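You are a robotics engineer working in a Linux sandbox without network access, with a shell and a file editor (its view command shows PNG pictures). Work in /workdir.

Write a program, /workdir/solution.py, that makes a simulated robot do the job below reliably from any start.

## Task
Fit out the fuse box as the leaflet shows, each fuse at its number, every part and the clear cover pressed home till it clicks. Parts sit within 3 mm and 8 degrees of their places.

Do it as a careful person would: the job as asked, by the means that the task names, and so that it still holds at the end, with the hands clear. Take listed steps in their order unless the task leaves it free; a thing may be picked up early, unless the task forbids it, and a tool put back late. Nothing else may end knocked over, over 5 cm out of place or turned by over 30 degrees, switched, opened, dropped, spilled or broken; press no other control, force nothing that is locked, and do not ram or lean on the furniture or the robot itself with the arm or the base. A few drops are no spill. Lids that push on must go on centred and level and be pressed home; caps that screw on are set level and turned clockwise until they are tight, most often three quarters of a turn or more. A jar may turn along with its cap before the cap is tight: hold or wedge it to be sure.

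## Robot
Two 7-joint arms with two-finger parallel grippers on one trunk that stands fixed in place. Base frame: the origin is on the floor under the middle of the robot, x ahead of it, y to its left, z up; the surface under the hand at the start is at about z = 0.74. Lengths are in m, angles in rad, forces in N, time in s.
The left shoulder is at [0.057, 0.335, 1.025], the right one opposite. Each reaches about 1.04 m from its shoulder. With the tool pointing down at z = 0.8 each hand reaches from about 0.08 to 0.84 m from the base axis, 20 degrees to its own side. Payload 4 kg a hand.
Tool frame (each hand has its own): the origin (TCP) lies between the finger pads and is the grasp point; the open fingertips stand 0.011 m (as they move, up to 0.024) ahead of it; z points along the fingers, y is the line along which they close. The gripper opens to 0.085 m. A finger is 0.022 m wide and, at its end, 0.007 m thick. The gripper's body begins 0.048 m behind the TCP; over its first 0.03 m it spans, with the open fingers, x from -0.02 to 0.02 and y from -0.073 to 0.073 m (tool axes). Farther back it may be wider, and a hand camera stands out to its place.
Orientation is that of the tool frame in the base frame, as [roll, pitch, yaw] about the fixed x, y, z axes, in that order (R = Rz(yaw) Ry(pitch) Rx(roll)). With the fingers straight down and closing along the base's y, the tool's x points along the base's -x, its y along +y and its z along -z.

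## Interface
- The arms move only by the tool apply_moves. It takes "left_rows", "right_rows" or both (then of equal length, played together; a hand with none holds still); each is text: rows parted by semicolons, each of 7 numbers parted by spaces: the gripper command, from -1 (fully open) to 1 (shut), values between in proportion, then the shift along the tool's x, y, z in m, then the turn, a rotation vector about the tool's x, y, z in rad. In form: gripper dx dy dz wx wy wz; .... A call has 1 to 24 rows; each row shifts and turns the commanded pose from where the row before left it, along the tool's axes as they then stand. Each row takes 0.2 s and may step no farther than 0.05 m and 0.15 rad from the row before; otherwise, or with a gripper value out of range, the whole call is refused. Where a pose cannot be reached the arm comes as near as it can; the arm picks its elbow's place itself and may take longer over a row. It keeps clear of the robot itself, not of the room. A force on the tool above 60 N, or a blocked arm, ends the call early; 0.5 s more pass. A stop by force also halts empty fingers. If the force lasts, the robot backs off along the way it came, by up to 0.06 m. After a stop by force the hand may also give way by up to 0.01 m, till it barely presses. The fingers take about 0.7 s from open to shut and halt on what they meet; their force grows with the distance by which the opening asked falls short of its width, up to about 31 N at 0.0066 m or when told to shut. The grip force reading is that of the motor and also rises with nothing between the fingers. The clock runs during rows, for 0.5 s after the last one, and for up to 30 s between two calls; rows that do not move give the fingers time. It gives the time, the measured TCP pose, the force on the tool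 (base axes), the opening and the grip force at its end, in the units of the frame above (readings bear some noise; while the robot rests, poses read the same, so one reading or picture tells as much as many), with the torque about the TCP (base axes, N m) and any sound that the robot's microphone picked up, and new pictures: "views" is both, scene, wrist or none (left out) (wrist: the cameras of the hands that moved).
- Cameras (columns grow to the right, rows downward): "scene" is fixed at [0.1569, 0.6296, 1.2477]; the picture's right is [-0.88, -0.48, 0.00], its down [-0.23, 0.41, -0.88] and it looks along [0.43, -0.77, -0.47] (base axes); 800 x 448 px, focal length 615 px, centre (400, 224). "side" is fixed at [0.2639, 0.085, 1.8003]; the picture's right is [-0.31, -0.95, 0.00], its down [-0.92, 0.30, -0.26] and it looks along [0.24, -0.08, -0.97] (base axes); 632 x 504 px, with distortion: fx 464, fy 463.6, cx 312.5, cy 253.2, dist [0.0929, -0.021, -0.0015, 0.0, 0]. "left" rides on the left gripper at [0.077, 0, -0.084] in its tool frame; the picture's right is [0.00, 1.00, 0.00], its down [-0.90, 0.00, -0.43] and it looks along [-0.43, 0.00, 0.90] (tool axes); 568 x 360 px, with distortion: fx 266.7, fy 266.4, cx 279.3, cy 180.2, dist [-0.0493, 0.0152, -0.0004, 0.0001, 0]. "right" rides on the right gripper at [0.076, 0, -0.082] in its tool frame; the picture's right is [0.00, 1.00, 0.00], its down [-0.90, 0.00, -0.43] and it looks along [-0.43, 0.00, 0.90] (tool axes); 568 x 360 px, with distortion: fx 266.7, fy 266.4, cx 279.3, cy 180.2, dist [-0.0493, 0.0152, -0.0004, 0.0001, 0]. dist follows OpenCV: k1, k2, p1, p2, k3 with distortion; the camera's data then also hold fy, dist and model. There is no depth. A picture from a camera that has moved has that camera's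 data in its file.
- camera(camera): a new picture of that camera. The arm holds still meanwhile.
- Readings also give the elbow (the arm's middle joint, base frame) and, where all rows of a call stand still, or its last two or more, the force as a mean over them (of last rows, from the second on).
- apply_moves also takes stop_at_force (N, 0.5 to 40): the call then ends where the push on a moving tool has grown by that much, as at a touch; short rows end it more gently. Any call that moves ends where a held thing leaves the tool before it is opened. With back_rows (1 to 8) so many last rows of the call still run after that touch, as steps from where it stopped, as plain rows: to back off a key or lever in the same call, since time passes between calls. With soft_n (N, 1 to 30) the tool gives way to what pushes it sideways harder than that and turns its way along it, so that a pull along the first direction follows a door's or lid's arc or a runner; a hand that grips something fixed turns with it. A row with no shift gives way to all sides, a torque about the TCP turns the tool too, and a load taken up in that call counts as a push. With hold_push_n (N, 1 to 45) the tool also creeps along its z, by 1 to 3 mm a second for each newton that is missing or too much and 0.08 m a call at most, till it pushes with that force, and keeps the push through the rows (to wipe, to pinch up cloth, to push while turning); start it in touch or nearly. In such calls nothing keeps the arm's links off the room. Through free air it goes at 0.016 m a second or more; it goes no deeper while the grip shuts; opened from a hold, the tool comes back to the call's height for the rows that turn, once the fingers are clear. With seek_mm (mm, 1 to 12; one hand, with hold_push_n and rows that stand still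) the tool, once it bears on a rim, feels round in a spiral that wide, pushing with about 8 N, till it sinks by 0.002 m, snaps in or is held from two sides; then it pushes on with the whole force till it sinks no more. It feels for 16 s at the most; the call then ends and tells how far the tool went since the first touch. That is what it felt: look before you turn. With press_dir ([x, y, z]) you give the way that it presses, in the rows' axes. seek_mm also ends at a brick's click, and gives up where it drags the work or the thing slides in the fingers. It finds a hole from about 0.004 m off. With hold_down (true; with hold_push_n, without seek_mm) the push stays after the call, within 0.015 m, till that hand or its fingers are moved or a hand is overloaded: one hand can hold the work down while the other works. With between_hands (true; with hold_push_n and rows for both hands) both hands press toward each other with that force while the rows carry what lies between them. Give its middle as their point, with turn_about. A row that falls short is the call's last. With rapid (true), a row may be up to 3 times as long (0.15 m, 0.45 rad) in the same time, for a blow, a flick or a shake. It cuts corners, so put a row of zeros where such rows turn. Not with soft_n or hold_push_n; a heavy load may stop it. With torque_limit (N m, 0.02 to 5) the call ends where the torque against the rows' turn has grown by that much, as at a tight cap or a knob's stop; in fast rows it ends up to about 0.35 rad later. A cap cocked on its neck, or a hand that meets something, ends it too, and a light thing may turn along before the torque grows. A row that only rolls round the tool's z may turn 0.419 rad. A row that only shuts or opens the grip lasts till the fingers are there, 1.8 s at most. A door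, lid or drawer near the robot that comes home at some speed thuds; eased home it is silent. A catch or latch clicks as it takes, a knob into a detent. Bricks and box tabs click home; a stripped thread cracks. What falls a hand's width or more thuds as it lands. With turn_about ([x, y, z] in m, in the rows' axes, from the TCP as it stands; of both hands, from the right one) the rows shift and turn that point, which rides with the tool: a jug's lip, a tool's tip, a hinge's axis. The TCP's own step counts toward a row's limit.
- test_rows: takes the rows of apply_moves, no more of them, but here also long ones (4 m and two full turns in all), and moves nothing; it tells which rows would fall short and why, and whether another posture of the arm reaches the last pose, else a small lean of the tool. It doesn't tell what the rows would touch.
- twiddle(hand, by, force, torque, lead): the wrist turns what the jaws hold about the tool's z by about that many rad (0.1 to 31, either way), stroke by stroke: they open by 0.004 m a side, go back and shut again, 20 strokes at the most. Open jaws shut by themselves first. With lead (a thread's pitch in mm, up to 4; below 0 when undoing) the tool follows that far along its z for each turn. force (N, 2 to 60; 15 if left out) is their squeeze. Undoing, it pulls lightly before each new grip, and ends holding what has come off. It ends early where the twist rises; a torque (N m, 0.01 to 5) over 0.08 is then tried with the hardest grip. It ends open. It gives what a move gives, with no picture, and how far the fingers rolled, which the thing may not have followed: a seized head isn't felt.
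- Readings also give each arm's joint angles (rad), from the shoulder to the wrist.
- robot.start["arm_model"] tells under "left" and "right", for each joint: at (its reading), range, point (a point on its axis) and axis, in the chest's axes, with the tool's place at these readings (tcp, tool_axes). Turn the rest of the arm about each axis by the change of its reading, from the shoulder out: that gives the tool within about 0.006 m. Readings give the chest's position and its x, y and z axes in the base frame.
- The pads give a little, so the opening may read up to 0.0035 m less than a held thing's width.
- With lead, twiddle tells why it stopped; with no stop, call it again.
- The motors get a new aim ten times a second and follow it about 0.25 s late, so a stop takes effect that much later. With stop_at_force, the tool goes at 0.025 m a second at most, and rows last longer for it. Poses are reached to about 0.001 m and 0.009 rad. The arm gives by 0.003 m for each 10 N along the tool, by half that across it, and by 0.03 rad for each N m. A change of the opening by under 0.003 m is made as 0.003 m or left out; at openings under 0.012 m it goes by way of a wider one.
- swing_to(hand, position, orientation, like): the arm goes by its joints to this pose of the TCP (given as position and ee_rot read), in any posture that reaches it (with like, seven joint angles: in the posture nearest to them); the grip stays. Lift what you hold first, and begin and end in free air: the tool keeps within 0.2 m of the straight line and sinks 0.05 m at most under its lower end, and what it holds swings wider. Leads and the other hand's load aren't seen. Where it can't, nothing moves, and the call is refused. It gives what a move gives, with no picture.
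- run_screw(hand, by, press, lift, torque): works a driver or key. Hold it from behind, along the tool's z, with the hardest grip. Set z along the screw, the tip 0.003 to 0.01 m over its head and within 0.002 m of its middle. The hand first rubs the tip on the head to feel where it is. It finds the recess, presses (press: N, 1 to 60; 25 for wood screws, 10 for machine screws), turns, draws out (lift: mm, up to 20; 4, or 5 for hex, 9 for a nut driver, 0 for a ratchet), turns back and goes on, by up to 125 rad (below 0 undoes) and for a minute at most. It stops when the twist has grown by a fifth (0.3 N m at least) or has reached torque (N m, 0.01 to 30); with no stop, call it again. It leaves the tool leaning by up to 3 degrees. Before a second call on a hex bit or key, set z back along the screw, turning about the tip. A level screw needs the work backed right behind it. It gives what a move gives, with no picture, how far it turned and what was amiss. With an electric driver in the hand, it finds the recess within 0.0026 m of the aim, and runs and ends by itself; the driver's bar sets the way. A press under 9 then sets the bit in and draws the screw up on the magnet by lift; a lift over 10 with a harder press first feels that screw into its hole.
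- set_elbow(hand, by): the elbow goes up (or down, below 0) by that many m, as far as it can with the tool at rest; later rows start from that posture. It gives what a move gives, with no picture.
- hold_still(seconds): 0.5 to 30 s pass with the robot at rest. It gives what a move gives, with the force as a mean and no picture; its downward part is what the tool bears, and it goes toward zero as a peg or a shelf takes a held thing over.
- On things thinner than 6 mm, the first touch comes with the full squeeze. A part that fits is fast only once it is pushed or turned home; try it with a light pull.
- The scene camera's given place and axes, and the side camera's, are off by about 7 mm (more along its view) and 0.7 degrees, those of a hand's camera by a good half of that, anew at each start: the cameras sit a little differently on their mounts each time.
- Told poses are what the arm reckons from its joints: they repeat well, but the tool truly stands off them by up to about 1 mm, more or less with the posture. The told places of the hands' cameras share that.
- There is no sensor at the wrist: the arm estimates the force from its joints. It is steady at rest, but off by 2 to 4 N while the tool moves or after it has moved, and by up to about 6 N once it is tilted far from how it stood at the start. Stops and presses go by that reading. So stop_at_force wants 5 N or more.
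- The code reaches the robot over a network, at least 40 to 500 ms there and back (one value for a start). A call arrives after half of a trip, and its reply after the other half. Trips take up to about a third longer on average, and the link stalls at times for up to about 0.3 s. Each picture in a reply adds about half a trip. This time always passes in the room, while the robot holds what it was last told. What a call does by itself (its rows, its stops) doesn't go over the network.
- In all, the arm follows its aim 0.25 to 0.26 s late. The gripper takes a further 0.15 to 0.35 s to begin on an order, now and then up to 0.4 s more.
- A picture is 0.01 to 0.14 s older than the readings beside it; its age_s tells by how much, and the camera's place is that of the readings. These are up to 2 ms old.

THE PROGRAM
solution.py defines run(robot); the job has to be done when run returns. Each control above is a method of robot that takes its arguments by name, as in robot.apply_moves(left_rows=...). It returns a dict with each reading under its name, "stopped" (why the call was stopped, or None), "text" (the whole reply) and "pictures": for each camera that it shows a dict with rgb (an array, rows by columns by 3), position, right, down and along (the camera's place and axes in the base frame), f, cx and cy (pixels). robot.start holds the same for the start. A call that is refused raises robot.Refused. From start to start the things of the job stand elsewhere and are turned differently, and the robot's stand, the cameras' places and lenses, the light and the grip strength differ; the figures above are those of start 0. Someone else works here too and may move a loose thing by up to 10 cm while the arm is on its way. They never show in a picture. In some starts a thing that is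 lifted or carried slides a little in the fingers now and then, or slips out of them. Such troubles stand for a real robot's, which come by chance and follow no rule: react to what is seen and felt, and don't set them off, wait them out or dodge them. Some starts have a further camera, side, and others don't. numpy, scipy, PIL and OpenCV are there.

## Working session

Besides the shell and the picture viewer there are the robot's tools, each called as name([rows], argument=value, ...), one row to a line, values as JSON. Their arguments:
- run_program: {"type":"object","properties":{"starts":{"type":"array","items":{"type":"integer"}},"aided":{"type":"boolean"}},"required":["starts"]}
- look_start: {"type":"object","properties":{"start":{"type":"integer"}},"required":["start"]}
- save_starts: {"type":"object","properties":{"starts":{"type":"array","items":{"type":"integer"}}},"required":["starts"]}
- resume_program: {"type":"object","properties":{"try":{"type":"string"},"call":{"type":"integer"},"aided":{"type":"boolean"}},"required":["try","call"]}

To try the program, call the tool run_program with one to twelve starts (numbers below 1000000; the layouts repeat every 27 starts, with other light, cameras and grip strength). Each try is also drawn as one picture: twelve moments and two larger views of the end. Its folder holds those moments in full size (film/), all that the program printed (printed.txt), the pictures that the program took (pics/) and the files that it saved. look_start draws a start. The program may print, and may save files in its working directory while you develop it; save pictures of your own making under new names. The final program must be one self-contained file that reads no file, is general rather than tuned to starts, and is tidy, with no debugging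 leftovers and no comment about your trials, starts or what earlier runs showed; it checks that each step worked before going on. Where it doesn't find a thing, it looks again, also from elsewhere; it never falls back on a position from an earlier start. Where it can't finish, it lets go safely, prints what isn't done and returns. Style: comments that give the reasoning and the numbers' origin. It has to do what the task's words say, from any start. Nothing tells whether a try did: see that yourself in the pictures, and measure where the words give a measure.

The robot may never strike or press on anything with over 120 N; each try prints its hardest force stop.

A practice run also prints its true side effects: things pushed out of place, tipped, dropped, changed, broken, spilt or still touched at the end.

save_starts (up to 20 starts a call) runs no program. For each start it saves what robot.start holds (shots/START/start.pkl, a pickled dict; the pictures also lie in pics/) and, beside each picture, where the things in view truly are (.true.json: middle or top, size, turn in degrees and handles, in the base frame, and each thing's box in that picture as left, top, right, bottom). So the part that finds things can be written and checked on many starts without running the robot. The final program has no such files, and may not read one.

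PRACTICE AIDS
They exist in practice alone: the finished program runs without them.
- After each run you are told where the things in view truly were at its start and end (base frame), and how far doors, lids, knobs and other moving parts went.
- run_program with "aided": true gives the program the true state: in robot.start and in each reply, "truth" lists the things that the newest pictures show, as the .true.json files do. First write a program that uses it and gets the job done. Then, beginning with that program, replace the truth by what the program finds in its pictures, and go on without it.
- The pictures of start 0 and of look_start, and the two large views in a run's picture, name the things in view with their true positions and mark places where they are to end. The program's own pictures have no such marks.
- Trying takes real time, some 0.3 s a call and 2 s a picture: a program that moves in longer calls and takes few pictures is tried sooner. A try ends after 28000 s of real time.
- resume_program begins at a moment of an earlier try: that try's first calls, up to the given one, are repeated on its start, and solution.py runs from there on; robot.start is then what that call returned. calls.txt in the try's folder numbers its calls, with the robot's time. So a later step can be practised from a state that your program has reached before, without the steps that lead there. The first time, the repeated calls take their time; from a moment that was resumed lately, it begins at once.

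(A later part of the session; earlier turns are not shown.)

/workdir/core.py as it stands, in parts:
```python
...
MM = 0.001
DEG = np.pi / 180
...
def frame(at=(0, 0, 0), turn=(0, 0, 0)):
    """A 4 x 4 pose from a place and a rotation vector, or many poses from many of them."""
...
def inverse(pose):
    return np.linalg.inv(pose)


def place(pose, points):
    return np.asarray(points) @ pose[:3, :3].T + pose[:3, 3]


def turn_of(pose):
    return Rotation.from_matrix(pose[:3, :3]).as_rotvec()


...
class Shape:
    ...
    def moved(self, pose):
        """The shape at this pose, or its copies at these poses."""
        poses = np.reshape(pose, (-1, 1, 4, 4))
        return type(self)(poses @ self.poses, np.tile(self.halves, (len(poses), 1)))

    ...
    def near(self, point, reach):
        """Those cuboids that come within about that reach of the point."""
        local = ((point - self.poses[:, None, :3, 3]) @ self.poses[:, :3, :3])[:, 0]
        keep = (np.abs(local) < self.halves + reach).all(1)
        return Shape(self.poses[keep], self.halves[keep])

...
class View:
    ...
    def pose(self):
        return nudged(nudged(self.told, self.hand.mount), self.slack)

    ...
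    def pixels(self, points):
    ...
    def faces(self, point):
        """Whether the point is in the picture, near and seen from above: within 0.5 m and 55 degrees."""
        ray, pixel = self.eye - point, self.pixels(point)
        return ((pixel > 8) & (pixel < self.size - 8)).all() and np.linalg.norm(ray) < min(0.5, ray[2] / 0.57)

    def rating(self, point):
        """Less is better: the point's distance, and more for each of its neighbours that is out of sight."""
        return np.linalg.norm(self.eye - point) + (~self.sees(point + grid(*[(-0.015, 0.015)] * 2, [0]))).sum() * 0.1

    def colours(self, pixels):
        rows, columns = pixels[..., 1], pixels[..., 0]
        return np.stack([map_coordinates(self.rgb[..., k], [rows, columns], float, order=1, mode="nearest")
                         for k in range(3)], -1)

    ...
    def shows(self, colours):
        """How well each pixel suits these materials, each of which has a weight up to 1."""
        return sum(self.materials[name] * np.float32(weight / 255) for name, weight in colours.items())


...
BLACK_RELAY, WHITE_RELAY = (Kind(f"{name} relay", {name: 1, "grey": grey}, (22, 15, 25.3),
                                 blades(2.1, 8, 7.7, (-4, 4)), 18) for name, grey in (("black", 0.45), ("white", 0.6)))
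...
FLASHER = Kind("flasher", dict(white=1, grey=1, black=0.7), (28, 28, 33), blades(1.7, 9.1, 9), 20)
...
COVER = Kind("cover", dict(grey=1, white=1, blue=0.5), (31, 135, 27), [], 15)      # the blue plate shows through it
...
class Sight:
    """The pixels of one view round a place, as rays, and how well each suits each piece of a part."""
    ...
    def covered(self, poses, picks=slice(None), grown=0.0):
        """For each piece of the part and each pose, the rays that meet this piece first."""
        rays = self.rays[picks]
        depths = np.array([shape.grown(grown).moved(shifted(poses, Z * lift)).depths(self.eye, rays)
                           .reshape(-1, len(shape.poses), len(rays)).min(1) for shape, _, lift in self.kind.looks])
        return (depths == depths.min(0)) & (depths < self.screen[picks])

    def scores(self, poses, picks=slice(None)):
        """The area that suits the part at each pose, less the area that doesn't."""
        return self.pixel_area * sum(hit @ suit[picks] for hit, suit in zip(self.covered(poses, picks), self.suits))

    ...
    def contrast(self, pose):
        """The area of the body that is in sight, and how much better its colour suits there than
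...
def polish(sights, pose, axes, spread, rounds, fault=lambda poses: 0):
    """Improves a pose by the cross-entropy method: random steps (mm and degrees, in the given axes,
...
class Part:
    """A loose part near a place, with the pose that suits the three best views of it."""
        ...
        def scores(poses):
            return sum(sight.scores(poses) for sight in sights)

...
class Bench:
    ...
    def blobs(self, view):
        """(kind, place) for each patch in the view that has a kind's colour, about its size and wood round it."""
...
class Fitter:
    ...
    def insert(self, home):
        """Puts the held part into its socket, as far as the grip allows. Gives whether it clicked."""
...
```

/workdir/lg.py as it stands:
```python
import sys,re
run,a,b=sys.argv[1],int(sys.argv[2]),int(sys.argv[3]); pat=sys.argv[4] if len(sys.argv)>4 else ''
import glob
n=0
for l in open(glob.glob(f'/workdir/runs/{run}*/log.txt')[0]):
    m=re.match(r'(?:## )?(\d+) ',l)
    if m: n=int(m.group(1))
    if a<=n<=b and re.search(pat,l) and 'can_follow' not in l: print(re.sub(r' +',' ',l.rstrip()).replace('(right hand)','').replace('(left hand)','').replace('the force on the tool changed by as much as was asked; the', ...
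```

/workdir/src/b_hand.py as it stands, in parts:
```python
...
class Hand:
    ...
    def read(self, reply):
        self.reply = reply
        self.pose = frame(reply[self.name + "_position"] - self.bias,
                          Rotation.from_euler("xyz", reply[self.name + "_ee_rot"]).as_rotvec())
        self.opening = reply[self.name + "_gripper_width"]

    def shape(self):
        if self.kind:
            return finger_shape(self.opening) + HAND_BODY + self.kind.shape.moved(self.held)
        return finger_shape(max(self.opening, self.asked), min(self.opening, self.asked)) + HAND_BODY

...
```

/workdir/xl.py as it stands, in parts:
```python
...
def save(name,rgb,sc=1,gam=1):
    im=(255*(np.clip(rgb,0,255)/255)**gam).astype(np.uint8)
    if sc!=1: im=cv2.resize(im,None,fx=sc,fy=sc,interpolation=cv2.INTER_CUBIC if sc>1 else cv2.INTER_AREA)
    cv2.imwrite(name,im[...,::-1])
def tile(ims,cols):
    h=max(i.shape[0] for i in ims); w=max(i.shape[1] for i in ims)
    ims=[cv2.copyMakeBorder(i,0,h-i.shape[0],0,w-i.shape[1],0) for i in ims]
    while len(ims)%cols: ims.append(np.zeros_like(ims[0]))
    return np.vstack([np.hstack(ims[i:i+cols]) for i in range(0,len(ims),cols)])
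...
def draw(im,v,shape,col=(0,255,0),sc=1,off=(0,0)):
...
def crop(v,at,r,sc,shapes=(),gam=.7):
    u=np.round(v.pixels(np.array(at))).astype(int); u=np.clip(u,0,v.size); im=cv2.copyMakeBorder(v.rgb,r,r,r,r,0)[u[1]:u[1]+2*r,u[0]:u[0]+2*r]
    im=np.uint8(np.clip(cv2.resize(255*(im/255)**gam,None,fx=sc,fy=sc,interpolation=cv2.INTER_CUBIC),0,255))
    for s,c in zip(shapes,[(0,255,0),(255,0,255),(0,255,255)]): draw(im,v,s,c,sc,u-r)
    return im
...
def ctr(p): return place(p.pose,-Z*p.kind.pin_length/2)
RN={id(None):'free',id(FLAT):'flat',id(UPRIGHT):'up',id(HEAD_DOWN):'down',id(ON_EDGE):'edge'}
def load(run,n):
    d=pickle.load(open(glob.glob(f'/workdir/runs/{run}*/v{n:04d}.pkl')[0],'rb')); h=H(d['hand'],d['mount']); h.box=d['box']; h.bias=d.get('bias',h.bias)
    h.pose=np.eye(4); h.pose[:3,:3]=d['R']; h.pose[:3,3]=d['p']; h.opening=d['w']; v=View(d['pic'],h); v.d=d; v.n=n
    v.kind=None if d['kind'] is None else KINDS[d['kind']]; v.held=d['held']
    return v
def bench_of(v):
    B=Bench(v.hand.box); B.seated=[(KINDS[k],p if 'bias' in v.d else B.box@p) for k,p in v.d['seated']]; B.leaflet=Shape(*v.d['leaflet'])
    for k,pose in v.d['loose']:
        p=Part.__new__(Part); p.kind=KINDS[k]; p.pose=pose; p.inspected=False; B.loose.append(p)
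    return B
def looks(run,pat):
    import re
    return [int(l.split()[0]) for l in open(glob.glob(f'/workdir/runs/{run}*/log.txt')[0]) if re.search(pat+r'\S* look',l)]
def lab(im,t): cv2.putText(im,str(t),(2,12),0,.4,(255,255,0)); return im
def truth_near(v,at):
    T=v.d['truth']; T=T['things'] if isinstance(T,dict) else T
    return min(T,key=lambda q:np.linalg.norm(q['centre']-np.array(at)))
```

```bash
cd /workdir; cat > tmp/k6.py <<'E'
import re,glob,numpy as np
np.set_printoptions(suppress=True,precision=2,linewidth=170)
R=[]
for f in glob.glob('/workdir/runs/027*/log.txt'):
    L=[l for l in open(f) if re.match(r'\d+ \d+s ',l)]
    def P(l): return [np.array(m.split(),float) for m in re.findall(r'\[([^\]]*)\]',l)[:2]]
    for a,b,c in zip(L,L[1:],L[2:]):
        if 'press/push r 6 16' in b:
            (p0,f0),(p1,f1),(p2,f2)=P(a),P(b),P(c)
            o=p1[:2]-(57,-335); r=np.hypot(*o); o/=r; t=np.array([-o[1],o[0]]); base=(f0+f2)/2
            R.append((r,(f1-base)[:2]@o,(f1-base)[:2]@t,f1[2],(p1-p0)[:2]@o,(p1-p0)[:2]@t,f1[:2]@o))
R=np.array(R)
print(len(R),'unpushed',(R[:,3]<10).sum(), np.sort(R[:,3])[:10]); R=R[R[:,3]>10]
for a in range(480,800,60):
    m=(R[:,0]>a)&(R[:,0]<=a+60)
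    if m.any(): print(a,m.sum(),R[m].mean(0),R[m].std(0))
E
python tmp/k6.py
cat > tmp/k7.py <<'E'
import sys; sys.path.insert(0,'/workdir')
from xl import *
import collections
R=collections.defaultdict(list)
for s in range(1,9):
    run=f'027_start{s}'; ns=looks(run,'insert'); L=open(f'/workdir/runs/{run}/log.txt').read()
    ns=[n for n in ns if f'\n{n-1} ' in L and 'first_reached' in L.split(f'\n{n-1} ')[1][:40]]; seen=collections.Counter()
    for n in ns:
        v=load(run,n); k=v.kind; seen[k]+=1
        if seen[k]>2: continue
        B=bench_of(v); P=v.tool@v.held; sight=Sight(v,k,P[:3,3],B)
        Q=polish([sight],P,P,[.5,1.0,2,3,0,0],12); d=inverse(P)@Q
        t=truth_near(v,P[:3,3]); e=lambda P:(np.array(t['centre'])-place(P,-Z*k.pin_length/2))*1e3
        R[k.name.split()[-1] if 'fuse' in k.name else k.name].append(np.r_[e(P),e(Q),d[:3,3]*1e3,turn_of(d)[0]/DEG,sight.contrast(Q)[1]])
for k,r in R.items():
    r=np.array(r); print(k,len(r),'\n  mean',r.mean(0),'\n  std ',r.std(0))
E
python tmp/k7.py
```

```text
114 unpushed 1 [ 3. 13. 14. 15. 15. 15. 15. 15. 15. 15.]
480 15 [525.81  -4.08   0.24  16.13   0.29   0.21  -3.33] [10.55  1.26  0.87  0.5   0.41  0.34  1.15]
540 35 [573.78  -4.79   0.31  16.34   0.19   0.31  -4.32] [17.07  1.28  0.93  0.58  0.47  0.48  1.44]
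600 41 [627.98  -4.92   0.18  16.     0.24   0.15  -4.69] [17.15  1.29  1.03  0.58  0.48  0.6   1.71]
660 19 [681.87  -4.71  -0.47  15.53   0.39  -0.23  -4.98] [13.9   1.61  0.86  0.6   0.6   0.8   1.75]
720 3 [727.01  -4.23   0.57  14.67  -0.04  -0.3   -4.63] [7.73 0.85 1.54 1.25 0.19 0.39 1.11]
white relay 13 
  mean [  0.07  -0.11  -0.02  -6.9  -16.9    1.77  -6.92 -18.61  -2.85  31.16   0.18] 
  std  [ 0.42  0.48  0.89 12.75  9.32  4.35 12.64  9.78  4.05 32.73  0.15]
black relay 16 
  mean [ 0.01 -0.23 -0.76 -0.19 -7.53  3.65 -0.18 -7.04 -4.63 -4.21  0.65] 
  std  [ 0.62  0.43  0.58  1.16  2.89  1.41  1.06  2.71  1.28 19.52  0.12]
flasher 7 
  mean [-0.07 -0.08  0.01 -3.32 -9.16  0.82 -2.47 -5.17 -1.21 -7.66  0.32] 
  std  [ 0.64  0.81  0.84  3.09  5.54 10.71  3.55  8.31 10.41 24.32  0.12]
igniter 8 
  mean [ 0.3  -0.09 -0.19 -0.   -5.98  4.14 -0.3  -6.08 -4.35  1.95  0.87] 
  std  [0.52 0.4  0.65 0.87 1.59 0.81 0.55 1.2  0.8  3.58 0.01]
diode 11 
  mean [ -0.22  -0.16  -0.7   -0.8   -5.72   4.25  -0.57  -4.69  -5.11 -14.67   0.77] 
  std  [0.35 0.48 0.75 1.33 4.09 2.24 1.24 3.97 2.43 9.13 0.03]
fuse 60 
  mean [ -0.15  -0.13  -0.46  -1.38  -5.5    2.83  -1.21  -4.48  -3.48 -15.72   0.77] 
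  std  [ 0.53  0.46  0.72  2.98  4.09  1.97  3.07  4.23  1.91 11.81  0.18]
cover 7 
  mean [ 0.08  0.26  0.22 -0.04 -0.14  3.29  0.12  0.39 -3.07 -0.2   0.92] 
  std  [0.57 0.86 0.36 0.49 0.65 0.34 0.37 1.01 0.33 0.4  0.01]
```

```bash
cd /workdir; cat > tmp/k7.py <<'E'
import sys; sys.path.insert(0,'/workdir')
from xl import *
import collections
R=collections.defaultdict(list); ims=[]
for s in range(1,9):
    run=f'027_start{s}'; ns=looks(run,'insert'); L=open(f'/workdir/runs/{run}/log.txt').read()
    ns=[n for n in ns if f'\n{n-1} ' in L and 'first_reached' in L.split(f'\n{n-1} ')[1][:40]]; seen=collections.Counter()
    for n in ns:
        v=load(run,n); k=v.kind; seen[k]+=1
        if seen[k]>2: continue
        B=bench_of(v); P=v.tool@v.held; sight=Sight(v,k,P[:3,3],B)
        sh=np.arange(-8,8.1,.25); poses=P@frame(np.outer(sh*MM,Z)); sc=sight.scores(poses); Q=poses[sc.argmax()]
        t=truth_near(v,P[:3,3]); e=lambda P:(np.array(t['centre'])-place(P,-Z*k.pin_length/2))*1e3
        key=k.name.split()[-1] if 'fuse' in k.name else k.name
        R[key].append(np.r_[e(P)[1:],e(Q)[2],sh[sc.argmax()],sight.contrast(Q)[1],sc.max()/(sight.covered(Q).sum()*sight.pixel_area)])
        if len(R[key])in(1,7): ims.append(lab(crop(v,P[:3,3],75,2,[k.shape.moved(Q)]),f'{s}:{n} {sh[sc.argmax()]}'))
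for k,r in R.items():
    r=np.array(r); print(k,len(r),'\n  mean',r.mean(0),' std ',r.std(0),'\n  min',r.min(0),' max',r.max(0))
save('tmp/a.png',tile(ims,5))
E
python tmp/k7.py
```

```text
white relay 13 
  mean [-0.11 -0.02  0.47 -0.48  0.29 -0.4 ]  std  [0.48 0.89 0.46 0.99 0.04 0.07] 
  min [-0.79 -1.42 -0.42 -1.75  0.21 -0.54]  max [ 0.75  1.81  1.51  1.75  0.34 -0.3 ]
black relay 16 
  mean [-0.23 -0.76  1.27 -2.03  0.6   0.2 ]  std  [0.43 0.58 0.53 0.71 0.11 0.21] 
  min [-1.23 -1.92  0.19 -3.    0.39 -0.18]  max [ 0.25  0.45  2.63 -0.5   0.78  0.53]
flasher 7 
  mean [-0.08  0.01  0.58 -0.57  0.21 -0.3 ]  std  [0.81 0.84 6.04 5.46 0.09 0.09] 
  min [-0.92 -1.03 -9.03 -4.75  0.02 -0.4 ]  max [ 1.31  1.54  5.2   8.    0.31 -0.15]
igniter 8 
  mean [-0.09 -0.19  1.24 -1.44  0.82  0.66]  std  [0.4  0.65 0.29 0.62 0.01 0.01] 
  min [-0.58 -1.29  0.67 -2.75  0.81  0.64]  max [ 0.76  0.65  1.65 -1.    0.84  0.68]
diode 11 
  mean [-0.16 -0.7   1.75 -2.45  0.72  0.4 ]  std  [0.48 0.75 0.56 0.89 0.04 0.06] 
  min [-0.89 -2.28  0.62 -4.    0.65  0.28]  max [ 1.07  0.64  2.55 -0.5   0.77  0.5 ]
fuse 60 
  mean [-0.13 -0.46  0.9  -1.36  0.7   0.27]  std  [0.46 0.72 1.3  1.36 0.18 0.27] 
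  min [-1.49 -2.12 -6.9  -3.75  0.19 -0.41]  max [1.08 0.97 2.78 6.25 0.86 0.53]
cover 7 
  mean [ 0.26  0.22  3.29 -3.07  0.91  0.89]  std  [0.86 0.36 0.83 0.83 0.01 0.02] 
  min [-0.94 -0.4   1.67 -4.25  0.9   0.85]  max [ 1.39  0.63  4.38 -1.5   0.93  0.93]
```

View /workdir/tmp/a.png

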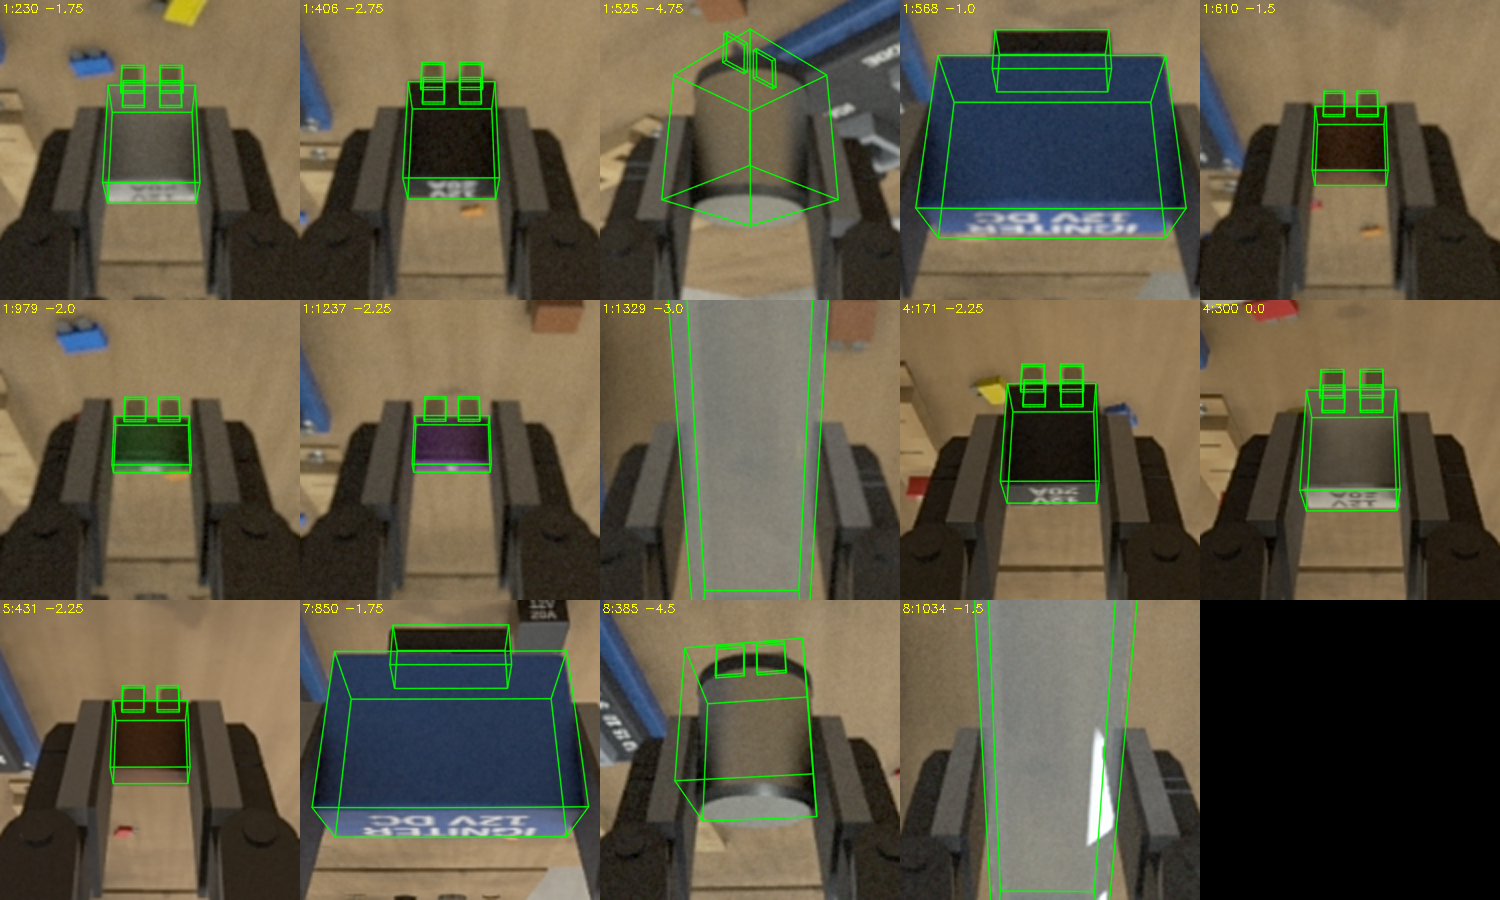

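```bash
cd /workdir; cat > tmp/k7.py <<'E'
import sys; sys.path.insert(0,'/workdir')
from xl import *
import collections
def slide(view,kind,pose):
    across=view.tool[:3,1]; up=pose[:3,2]; near=np.cross(up,across); near*=np.sign(near@(view.eye-pose[:3,3]))
    slides=np.arange(-10,10,.2)*MM
    pts=np.array([pose[:3,3]+across*x*kind.width+near*y*kind.thickness/2+up*z*kind.height/2 for y,z in ((1,-1),(1,1),(-1,1)) for x in np.linspace(-.2,.2,7)])
    px=view.pixels(pts+slides[:,None,None]*up)
    ch=(view.colours(px+(0,1))-view.colours(px-(0,1))); ch=np.log(view.colours(px+(0,1))+15)-np.log(view.colours(px-(0,1))+15)
    st=np.linalg.norm(np.median(ch.reshape(len(slides),3,7,3),2),axis=-1)
    sc=np.sqrt(st).sum(1)
    return slides[sc.argmax()],sc.max()
R=collections.defaultdict(list); ims=[]
for s in range(1,9):
    run=f'027_start{s}'; ns=looks(run,'insert'); L=open(f'/workdir/runs/{run}/log.txt').read()
    first=[n for n in ns if f'\n{n-1} ' in L and 'first_reached' in L.split(f'\n{n-1} ')[1][:40]]; seen=collections.Counter()
    for n in first:
      for j,n in enumerate((n,ns[min(ns.index(n)+1,len(ns)-1)])):
        v=load(run,n); k=v.kind; seen[k,j]+=1
        if seen[k,j]>2 or k is COVER: continue
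        P=v.tool@v.held; sh,q=slide(v,k,P); Q=P@frame(Z*sh)
        t=truth_near(v,P[:3,3]); e=lambda P:(np.array(t['centre'])-place(P,-Z*k.pin_length/2))*1e3
        key=k.name.split()[-1] if 'fuse' in k.name else k.name
        R[key,j].append(np.r_[e(P)[1:],e(Q)[2],sh*1e3,q])
        if abs(e(Q)[2]-1)>2.2: ims.append(lab(crop(v,P[:3,3],75,2,[k.shape.moved(Q)]),f'{s}:{n} {sh*1e3:.1f}'))
for k,r in sorted(R.items()):
    r=np.array(r); print(k,len(r),'mean',r.mean(0),' std ',r.std(0),' min',r.min(0)[2:],' max',r.max(0)[2:])
print(len(ims)); save('tmp/a.png',tile(ims[:10],5))
E
python tmp/k7.py
```

```text
('black relay', 0) 16 mean [-0.23 -0.76  1.44 -2.2   3.1 ]  std  [0.43 0.58 0.39 0.67 0.19]  min [ 0.89 -3.2   2.77]  max [ 2.48 -0.8   3.37]
('black relay', 1) 16 mean [-0.23 -0.49  3.17 -3.66  2.56]  std  [0.49 0.57 2.47 2.4  0.14]  min [ 1.01 -8.2   2.37]  max [ 7.29 -1.2   2.81]
('diode', 0) 11 mean [-0.16 -0.7   1.53 -2.24  2.97]  std  [0.48 0.75 0.5  0.78 0.13]  min [ 0.72 -3.8   2.73]  max [ 2.24 -0.6   3.22]
('diode', 1) 11 mean [-0.39 -0.75  1.72 -2.47  3.09]  std  [0.47 0.78 0.67 0.51 0.2 ]  min [ 1.03 -3.4   2.76]  max [ 2.84 -1.4   3.55]
('flasher', 0) 7 mean [-0.08  0.01  1.04 -1.03  2.16]  std  [0.81 0.84 0.58 1.03 0.26]  min [ 0.37 -3.    1.85]  max [2.13 0.8  2.6 ]
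('flasher', 1) 7 mean [-0.14 -0.05 -0.37  0.31  2.17]  std  [0.6  0.65 2.71 3.09 0.32]  min [-6.97 -1.6   1.63]  max [1.2  7.8  2.65]
('fuse', 0) 60 mean [-0.13 -0.46  1.81 -2.27  2.3 ]  std  [0.46 0.72 0.62 0.91 0.17]  min [ 0.78 -5.8   1.97]  max [ 4.12 -0.6   2.77]
('fuse', 1) 60 mean [-0.17 -0.34 -1.86  1.52  3.14]  std  [0.55 0.73 4.91 4.89 0.45]  min [-10.74  -3.2    2.13]  max [2.84 9.8  4.04]
('igniter', 0) 8 mean [-0.09 -0.19  1.66 -1.85  2.63]  std  [0.4  0.65 0.55 0.36 0.13]  min [ 0.91 -2.4   2.49]  max [ 2.85 -1.4   2.92]
('igniter', 1) 8 mean [-0.08  0.    1.83 -1.83  2.65]  std  [0.41 0.59 0.39 0.49 0.17]  min [ 1.32 -2.6   2.37]  max [ 2.67 -1.2   2.92]
('white relay', 0) 13 mean [-0.11 -0.02  1.26 -1.28  2.16]  std  [0.48 0.89 0.47 0.88 0.19]  min [ 0.45 -2.4   1.86]  max [2.18 0.6  2.52]
('white relay', 1) 13 mean [-0.21  0.23  0.09  0.14  2.92]  std  [0.39 0.88 2.72 2.69 0.44]  min [-5.29 -2.2   2.17]  max [2.16 5.4  3.64]
34
```

```bash
cd /workdir; python lg.py 027_start1 85 140 '^  |grip|##|fetch [rl]|rise' | grep -v "new [bygorpd][a-z]* [0-9]"| cut -c1-140; python lg.py 027_start4 2640 3100 '^  |##|cover' | cut -c1-140 | head -30; grep -n "cover" runs/027_start4/log.txt | head -12
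```

```text
 new cover [706.6 151.5 752.6] up head 42 cant 0 q 0.90 cr 0
 new igniter [726.4 -97.8 751.2] flat head -12 cant 0 q 0.92 cr 0
 new white relay [ 597.3 -526.3 746.8] flat head -81 cant 0 q 0.90 cr 0
 new flasher [ 744.9 -171.7 753.2] flat head -134 cant 4 q 0.95 cr 0 roll -56
 new white relay [ 789.8 -401.6 746.8] flat head -145 cant 0 q 0.85 cr 0
 new black relay [ 446.7 -499.2 746.7] flat head -9 cant 0 q 0.72 cr 0
 new black relay [ 844.2 -347.7 746.8] flat head -159 cant 0 q 0.73 cr 0
 new diode [ 465.9 -158.2 744.4] flat head 153 cant 0 q 0.84 cr 0
 track True black relay [ 844.7 -347.9 746.8] flat head -161 cant 0 q 0.73 cr 0 moved [ 0.5 -0.2 0. ] 2.3
113 171s fetch r 1 [ 830.8 -353. 783.3] w38.1 F [-0. 0. 1.]
114 172s fetch r 1 7 [ 835. -350.5 770.2] w38.1 F [-1. -0. 4.]
115 174s fetch/grip r 1 [ 836.2 -351.5 776.9] w0.0 F [-1. 0. 2.] in row 1 : the held thing left the tool; the commanded pose is now the
## 115 t=174 cpu=50 real=332 black relay: the right arm stopped: stopped in row 1 : the held thing left the tool; the commanded pose is now 
116 175s recover/rise r 1 [ 835.6 -351.7 814. ] w0.0 F [-0. 0. 0.]
 track False black relay [ 856.6 -345.6 746.8] flat head -164 cant 0 q 0.73 cr 0 moved [11.9 2.3 0. ] 2.9
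## 120 t=178 cpu=51 real=340 black relay: it does not lie as was thought
121 179s recover/rise r 1 [ 813.7 -358.6 856.4] w38.1 F [-0. 0. -0.]
 inspected black relay [ 855.1 -344.8 746.8] flat head -162 cant 0 q 0.79 cr 0
 track True black relay [ 855.2 -343.8 746.8] flat head -162 cant 0 q 0.79 cr 0 moved [0. 1.1 0. ] 0.5
135 194s fetch r 1 [ 841.8 -349.3 786.4] w38.1 F [0. 1. 3.]
136 196s fetch r 1 7 [ 844.7 -346.6 770.1] w38.1 F [0. 1. 3.] in row 1 : TOUCH
137 198s fetch/grip r 1 [ 845.1 -348.3 775.6] w0.0 F [-1. -0. 8.]
138 199s fetch/grip r 1 [ 845.3 -347.9 775.1] w28.0 F [-1. 0. 2.]
## 138 t=199 cpu=54 real=382 black relay: the fingers did not close on it as planned
139 200s recover/rise r 1 [ 843.1 -347.2 808.8] w28.0 F [ 1. -1. 0.]
## 2651 t=4073 cpu=393 real=5980 blue 15 A fuse: clicked True True, height 0.2
## 2849 t=4397 cpu=421 real=6362 cover: it is not to be found
 new flasher [ 614.5 -672.1 753.6] flat head -178 cant 2 q 0.62 cr 0 roll 23
 gone flasher [ 614.5 -672.1 753.6] flat head -178 cant 2 q 0.62 cr 0 roll 23
 new cover [ 608.7 -831.1 753.2] up head -0 cant 0 q 0.60 cr 0
 track False cover [ 605.8 -807.6 753.2] up head 73 cant 0 q 0.60 cr 0 moved [-2.9 23.5 0. ] 73.0
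## 3047 t=4727 cpu=452 real=6776 cover: it does not lie as was thought
3048 4728s recover/rise r 1 [ 608.3 -800.4 864. ] w42.8 F [ 3. -0. -1.]
 inspected None
74:   new cover [734.4 182.9 752.6] up head -5 cant 0 q 0.82 cr 0
123:142 216s recover/rise r 1 [414.2  58.2 866.5] w0.0 F [ 0.  1. -1.]   
208:228 367s recover/rise r 1 [417.5  65.6 859.2] w34.0 F [ 0.  2. -2.]   
256:278 449s recover/rise r 1 [416.5  65.7 859.5] w34.4 F [ 1. -1. -2.]   
902:   new cover [ 608.3 -831.2  753.2] up head -0 cant 0 q 0.62 cr 0
905:   gone cover [ 608.3 -831.2  753.2] up head -0 cant 0 q 0.62 cr 0
1338:1846 2791s recover/rise r 1 [476.4  66.4 814.4] w34.0 F [ 0. -1. -2.]   
1357:1866 2823s recover/rise r 1 [478.5  67.5 810.9] w34.0 F [-0.  0. -1.]   
1375:1885 2850s recover/rise r 1 [479.5  67.2 813.5] w34.0 F [2. 0. 0.]   
1395:1906 2888s recover/rise r 1 [476.8  67.8 811.9] w34.0 F [ 0.  0. -1.]   
1413:1925 2914s recover/rise r 1 [480.5  68.5 812. ] w34.0 F [ 1. -0. -2.]   
1433:1946 2952s recover/rise r 1 [479.5  66.2 811.2] w34.0 F [ 1.  1. -2.]   
```

```bash
cd /workdir; grep -n " cover" runs/027_start4/log.txt | cut -c1-130 | head -20; python lg.py 027_start4 2650 2680 | cut -c1-130 | head -20
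```

```text
74:   new cover [734.4 182.9 752.6] up head -5 cant 0 q 0.82 cr 0
902:   new cover [ 608.3 -831.2  753.2] up head -0 cant 0 q 0.62 cr 0
905:   gone cover [ 608.3 -831.2  753.2] up head -0 cant 0 q 0.62 cr 0
2038:   gone cover [734.4 182.9 752.6] up head -5 cant 0 q 0.82 cr 0
2232:## 2849 t=4397 cpu=421 real=6362 cover: it is not to be found
2361:   new cover [ 608.7 -831.1  753.2] up head -0 cant 0 q 0.60 cr 0
2365:   track False cover [ 605.8 -807.6  753.2] up head 73 cant 0 q 0.60 cr 0 moved [-2.9 23.5  0. ] 73.0
2366:## 3047 t=4727 cpu=452 real=6776 cover: it does not lie as was thought
2497:## 3244 t=5073 cpu=483 real=7211 cover: it is not to be found
2621:## 3433 t=5413 cpu=512 real=7561 cover: it is not to be found
2688:   new cover [ 661.8 -647.3  753.1] up head 88 cant 0 q 0.66 cr 0
2695:   track False cover [ 608.5 -661.9  753.1] up head 36 cant 0 q 0.66 cr 0 moved [-53.4 -14.6   0. ] 52.1
2696:## 3543 t=5585 cpu=528 real=7755 cover: it does not lie as was thought
2786:   new cover [ 662.3 -645.8  753.1] up head 88 cant 0 q 0.77 cr 0
2790:   track False cover [ 602.4 -650.2  753.1] up head 100 cant 0 q 0.77 cr 0 moved [-59.9  -4.4   0. ] 11.6
2791:## 3660 t=5753 cpu=548 real=7944 cover: it does not lie as was thought
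2876:   new cover [ 661.1 -646.7  753.1] up head 88 cant 0 q 0.75 cr 0
2880:   track False cover [ 600.  -650.5  753.1] up head 33 cant 0 q 0.75 cr 0 moved [-61.   -3.7   0. ] 54.4
2881:## 3776 t=5925 cpu=573 real=8153 cover: it does not lie as was thought
2972:   new cover [ 659.1 -649.7  753.1] up head 84 cant 0 q 0.61 cr 0
2650 4072s press/push r 6 16 [545.9 -22.6 807.3] w0.0 F [-5. -3. 17.]
2651 4073s press/rise r 2 [546. -23.4 851.3] w0.0 F [ 1. -0. -2.]
## 2651 t=4073 cpu=393 real=5980 blue 15 A fuse: clicked True True, height 0.2
2653 4077s locate/survey_view/view_of r 12 [524.7 32.9 934.5] w0.0 F [ 0. -2. -2.]
2654 locate/survey_view/view_of look
2656 4082s locate/survey_view/view_of/park r 12 [ 419.7 -498.7 1001.2] w0.0 F [ 2. 0. -1.] [-0.2 0.3 0.3 1.7 -0.1 1.2 1.3]
2657 4085s locate/survey_view/view_of/park r swing_to [ 419.8 -499.9 1000. ] w0.0 F [ 2. -0. -0.] [-0.7 0.3 -0.3 1.7 0.1 1.2 1.1]
2659 4089s locate/survey_view/view_of l 12 [578.6 2.5 936.6] w27.6 F [-1. -1. -2.]
2660 locate/survey_view/view_of look
2662 4094s locate/survey_view/view_of/park l 12 [ 421.7 500.6 1003.1] w27.6 F [-0. 0. -1.] [-0.2 0.3 0.3 1.7 -0.1 1.2 -0.3]
2664 4098s locate/survey_view/view_of r 11 [478.6 -32.4 934. ] w0.0 F [ 1. -0. -2.]
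2665 locate/survey_view/view_of look
2667 4103s locate/survey_view/view_of/park r 11 [ 421.4 -498.3 1001.3] w0.0 F [ 1. 0. -0.] [-0.7 0.3 -0.4 1.7 0.1 1.2 1.1]
2669 4106s locate/survey_view/view_of l 8 [579.5 199.7 936.7] w27.6 F [-0. -1. -2.]
2670 locate/survey_view/view_of look
2672 4111s locate/survey_view/view_of l 11 [480.8 230.6 934.6] w27.6 F [-1. 1. -3.]
2673 locate/survey_view/view_of look
2675 4116s locate/survey_view/view_of/park l 17 [ 419.8 500.2 1003. ] w27.6 F [-1. 0. -0.] [-0.5 0.3 -0.1 1.7 0. 1.2 -0.4]
2677 4120s locate/survey_view/view_of r 11 [359.9 -32.3 933.8] w0.0 F [-1. 0. -2.]
2678 locate/survey_view/view_of look
```

```bash
cd /workdir; sed -n '2033,2040p' runs/027_start4/log.txt | cut -c1-130; cat > tmp/k3.py <<'E'
import sys; sys.path.insert(0,'/workdir')
from xl import *
run='027_start4'; at=np.array([.737,.182,.753]); ims=[]
ns=[n for n in looks(run,'survey_view') if 2651<n<2849]
vs=[load(run,n) for n in ns]; vs=sorted([v for v in vs if v.faces(at)],key=lambda v:v.rating(at))[:3]
L=open(f'runs/{run}/log.txt').read().split('\n'); n=max(int(l.split()[0]) for l in L[2025:2038] if ' look' in l)
for v in [load(run,n)]+vs:
    B=bench_of(v); print(v.n,truth_near(v,at)['centre'])
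    print([(k.name,(m*1e3).round().tolist()) for k,m,_ in B.blobs(v) if np.linalg.norm(m-at)<.1])
    p=Part(COVER,at,[v],B); print(RN[id(p.rest)],p.middle*1e3,p.quality,p.score)
    print([(p.kind.name,(p.middle*1e3).round().tolist()) for p in B.loose])
    im=v.rgb.copy(); draw(im,v,p.shape()); ims.append(lab(im,v.n)); ims.append(np.uint8(255*v.shows(COVER.colours).clip(0,1))[...,None].repeat(3,2))
save('tmp/a.png',tile(ims[:6],2))
E
python tmp/k3.py
```

```text
2581 inspect/can_follow no: left hand would fall short: row 15, 16, 17, 18, 19, 20, 21, 22 (row 15: joint 7 at its end (1 is at th
2583 3970s inspect l 22 [715.7 314.9 822.6] w26.0 F [-0.  0. -1.]   
2584 inspect look 
2586 3974s inspect l 11 [700.7 328.4 823.2] w26.0 F [-1. -0. -1.]   
2587 inspect look 
   gone cover [734.4 182.9 752.6] up head -5 cant 0 q 0.82 cr 0
   new flasher [742.5 235.1 753.1] flat head -90 cant 0 q 0.68 cr 0 roll 22
   new blue 15 A fuse [729.7 332.9 741.8] flat head 14 cant 0 q 0.87 cr 0
2587 [0.737, 0.182, 0.753]
[('cover', [737.0, 183.0, 753.0])]
up [724.18 187.73 752.62] 0.4917742613711934 0.002934461792191849
[('cover', [734.0, 183.0, 753.0]), ('flasher', [777.0, -286.0, 753.0]), ('flasher', [962.0, 612.0, 753.0]), ('flasher', [479.0, 64.0, 753.0]), ('green 30 A fuse', [598.0, 289.0, 742.0]), ('blue 15 A fuse', [715.0, 328.0, 742.0])]
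2800 [0.737, 0.182, 0.753]
[('flasher', [738.0, 182.0, 753.0]), ('cover', [738.0, 182.0, 753.0])]
up [734.69 182.96 752.62] 0.9560454009835326 0.004105808081005094
[('flasher', [777.0, -286.0, 753.0]), ('flasher', [962.0, 612.0, 753.0]), ('flasher', [479.0, 64.0, 753.0]), ('green 30 A fuse', [598.0, 289.0, 742.0]), ('flasher', [742.0, 235.0, 753.0])]
2700 [0.737, 0.182, 0.753]
[('flasher', [735.0, 182.0, 753.0]), ('cover', [735.0, 182.0, 753.0])]
up [736.   183.29 752.62] 0.9434586039997309 0.004029609332806521
[('flasher', [777.0, -286.0, 753.0]), ('flasher', [962.0, 612.0, 753.0]), ('flasher', [479.0, 64.0, 753.0]), ('green 30 A fuse', [598.0, 289.0, 742.0]), ('flasher', [742.0, 235.0, 753.0])]
2670 [0.737, 0.182, 0.753]
[('flasher', [739.0, 182.0, 753.0]), ('cover', [739.0, 182.0, 753.0])]
up [733.95 183.25 752.62] 0.8619444950869026 0.004184842247472386
[('flasher', [777.0, -286.0, 753.0]), ('flasher', [962.0, 612.0, 753.0]), ('flasher', [479.0, 64.0, 753.0]), ('green 30 A fuse', [598.0, 289.0, 742.0]), ('flasher', [742.0, 235.0, 753.0])]
```

View /workdir/tmp/a.png

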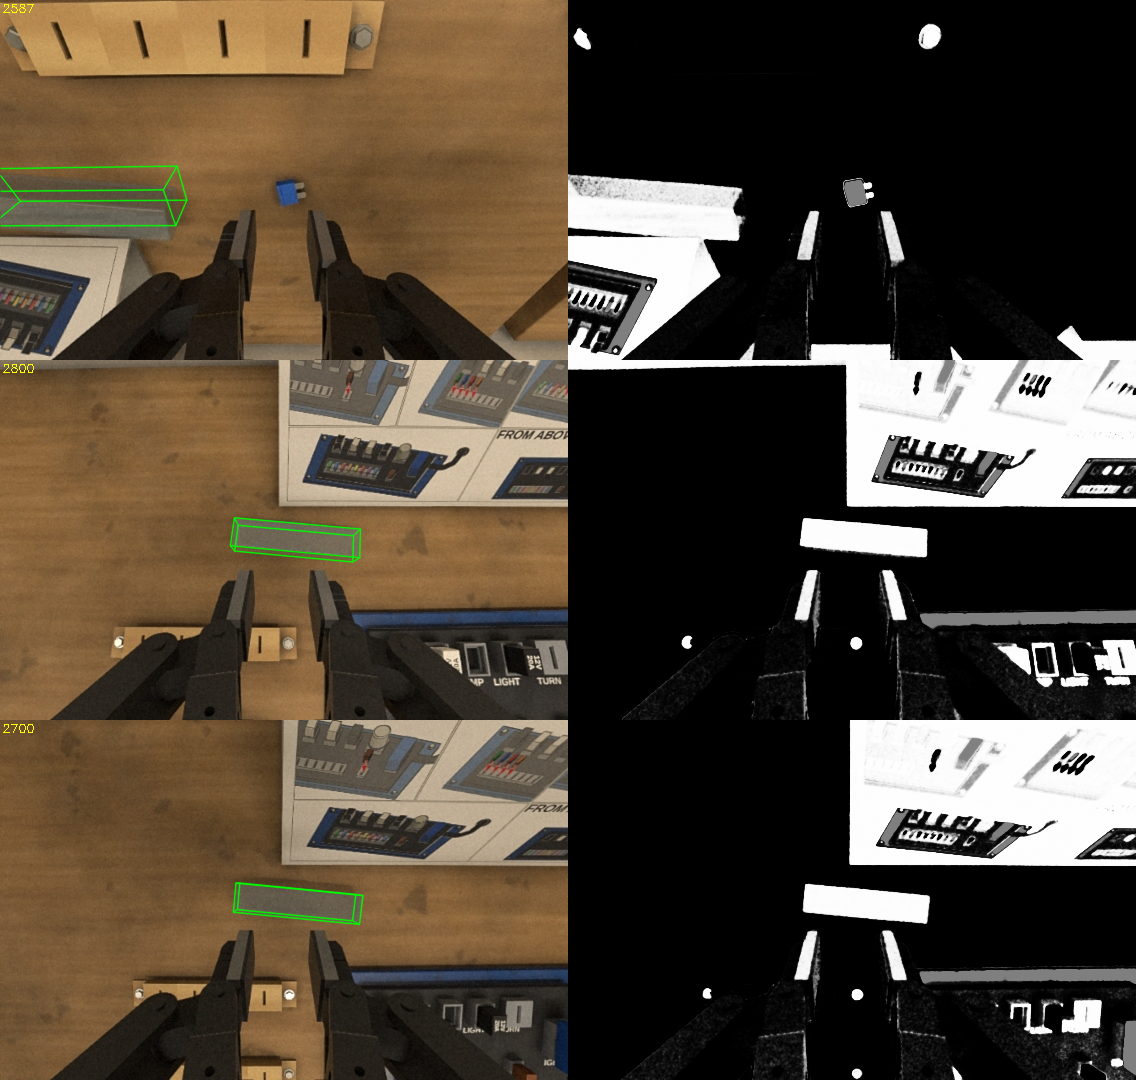

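```bash
cd /workdir; cat > tmp/k8.py <<'E'
import sys; sys.path.insert(0,'/workdir')
from xl import *
import re
G=[BLACK_RELAY,WHITE_RELAY,FLASHER,COVER]
for s in range(1+int(sys.argv[1]),9,2):
    run=f'027_start{s}'; L=open(f'/workdir/runs/{run}/log.txt').read().split('\n'); ns=[]; cnt={}
    for l in L:
        if ' inspect look' in l: ns.append(int(l.split()[0]))
        m=re.match(r'   inspected (black relay|white relay|flasher|cover) \[([^\]]*)\]',l)
        if m:
            at=np.array(m.group(2).split(),float)/1e3; key=(m.group(1),tuple((at*20).round())); cnt[key]=cnt.get(key,0)+1
            if cnt[key]>1: continue
            vs=[load(run,n) for n in ns[-3:]]; B=bench_of(vs[0]); t=truth_near(vs[0],at)
            ps=[Part(k,at,vs,B) for k in G]
            print(s,ns[-1],m.group(1),'| truth',t['name'],' '.join(f"{p.kind.name[:5]} {p.score*1e6:.0f}/{p.quality:.2f}" for p in ps),flush=True)
E
cat tmp/two.sh; (OMP_NUM_THREADS=1 python tmp/k8.py 0 > tmp/o0 2>&1 & OMP_NUM_THREADS=1 python tmp/k8.py 1 > tmp/o1 2>&1; wait); cat tmp/o0 tmp/o1
```

```text
export OMP_NUM_THREADS=1 OPENBLAS_NUM_THREADS=1; cd /workdir
(python3 $1 1 2 6 9 11 > tmp/o1 2>&1 & python3 $1 7 14 15 20 23 26 > tmp/o2 2>&1; wait); cat tmp/o1 tmp/o2 | cut -c1-220
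1 130 black relay | truth black relay black 453/0.78 white -255/-0.04 flash 118/0.40 cover -2206/-0.02
1 172 black relay | truth black relay black 475/0.80 white 0/0.00 flash 130/0.42 cover -3401/-0.06
1 322 white relay | truth white relay black -391/0.06 white 503/0.83 flash 133/0.66 cover -1505/0.16
1 488 flasher | truth round flasher black 37/0.30 white 274/0.61 flash 635/0.94 cover -433/0.23
1 513 flasher | truth round flasher black -30/0.31 white 175/0.56 flash 547/0.94 cover -2062/0.16
3 117 black relay | truth black relay black 495/0.83 white -378/0.11 flash 55/0.45 cover -1975/0.03
3 206 white relay | truth white relay black -385/0.02 white 557/0.87 flash 145/0.55 cover -1923/0.12
3 247 white relay | truth white relay black -6/0.07 white 486/0.80 flash 379/0.44 cover -2159/0.10
3 364 black relay | truth black relay black 469/0.79 white 0/0.00 flash 197/0.49 cover -2469/0.05
3 433 flasher | truth round flasher black 60/0.30 white 207/0.53 flash 612/0.89 cover -1925/0.15
3 460 flasher | truth round flasher black 31/0.35 white 102/0.45 flash 608/0.90 cover -1525/0.19
5 280 flasher | truth round flasher black 75/0.36 white 93/0.43 flash 630/0.89 cover -1315/-0.18
5 305 flasher | truth round flasher black 10/0.33 white 148/0.48 flash 659/0.94 cover -1283/0.16
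7 323 white relay | truth white relay black -351/0.09 white 544/0.85 flash 140/0.55 cover -2179/0.13
7 770 flasher | truth round flasher black -43/0.24 white 237/0.59 flash 657/0.95 cover -921/0.26
2 506 white relay | truth white relay black -350/0.06 white 515/0.84 flash 159/0.58 cover -1472/0.15
2 568 white relay | truth white relay black -396/0.02 white 537/0.86 flash 112/0.56 cover -1411/0.16
2 833 flasher | truth round flasher black 59/0.37 white 143/0.50 flash 586/0.92 cover -2148/0.17
2 861 flasher | truth round flasher black 40/0.38 white 114/0.52 flash 545/0.90 cover -1340/0.18
4 130 black relay | truth black relay black 466/0.81 white -105/-0.04 flash 75/0.48 cover -2707/0.02
4 238 white relay | truth white relay black -350/0.10 white 497/0.82 flash 129/0.67 cover -1866/0.15
4 258 white relay | truth white relay black -2/0.00 white 476/0.81 flash 220/0.73 cover -2204/0.16
4 1786 black relay | truth black relay black 211/0.69 white -51/-0.01 flash -34/0.42 cover -3205/-0.01
4 1837 flasher | truth white relay black -141/0.26 white 200/0.64 flash 213/0.70 cover -1353/0.14
6 280 white relay | truth white relay black -5/0.15 white 526/0.83 flash 329/0.56 cover -1640/0.10
6 470 flasher | truth round flasher black 64/0.33 white 107/0.46 flash 619/0.90 cover -1615/0.13
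6 499 flasher | truth round flasher black 44/0.35 white 147/0.51 flash 652/0.95 cover -1606/0.19
8 103 black relay | truth black relay black 440/0.77 white -345/0.14 flash 43/0.44 cover -2178/-0.01
8 177 white relay | truth white relay black -358/0.06 white 524/0.84 flash 147/0.56 cover -1728/0.16
8 269 black relay | truth black relay black 513/0.83 white 14/-0.04 flash 258/0.51 cover -2502/-0.00
8 346 flasher | truth round flasher black -3/0.32 white 168/0.52 flash 597/0.89 cover -1021/0.23
8 372 flasher | truth round flasher black 14/0.33 white 144/0.47 flash 671/0.93 cover -1823/0.17
```

```bash
cd /workdir; cat > tmp/k3.py <<'E'
import sys; sys.path.insert(0,'/workdir')
from xl import *
run='027_start4'; ims=[]; L=looks(run,'inspect')
for n,k in ((1837,WHITE_RELAY),(1786,BLACK_RELAY)):
    vs=[load(run,m) for m in [m for m in L if m<=n][-3:]]; B=bench_of(vs[0]); t=truth_near(vs[0],(.478,.068,.75) if k is WHITE_RELAY else (.35,.085,.75)); print(t)
    p=Part(k,np.array(t['centre']),vs,B); print(RN[id(p.rest)],ctr(p)*1e3,p.score*1e6,p.quality)
    for v in vs:
        ims.append(lab(crop(v,p.middle,50,3,[p.shape()]),v.n)); rgb=v.rgb; v.materials; v.rgb=np.uint8(255*v.shows(k.colours).clip(0,1))[...,None].repeat(3,2); ims.append(crop(v,p.middle,50,3,gam=1))
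save('tmp/a.png',tile(ims,6))
E
python tmp/k3.py
```

```text
{'name': 'white relay', 'centre': [0.478, 0.068, 0.751], 'size': [0.015, 0.023, 0.033], 'yaw': -72.0, 'tilt': 90, 'foot_top_z': [0.74, 0.763]}
edge [481.98  70.76 750.3 ] 201.94372663761726 0.6416714890394285
{'name': 'black relay', 'centre': [0.353, 0.087, 0.751], 'size': [0.015, 0.023, 0.033], 'yaw': -5.0, 'tilt': 90, 'foot_top_z': [0.74, 0.763]}
edge [351.57  88.03 750.35] 210.74239417162227 0.6915039794925426
```

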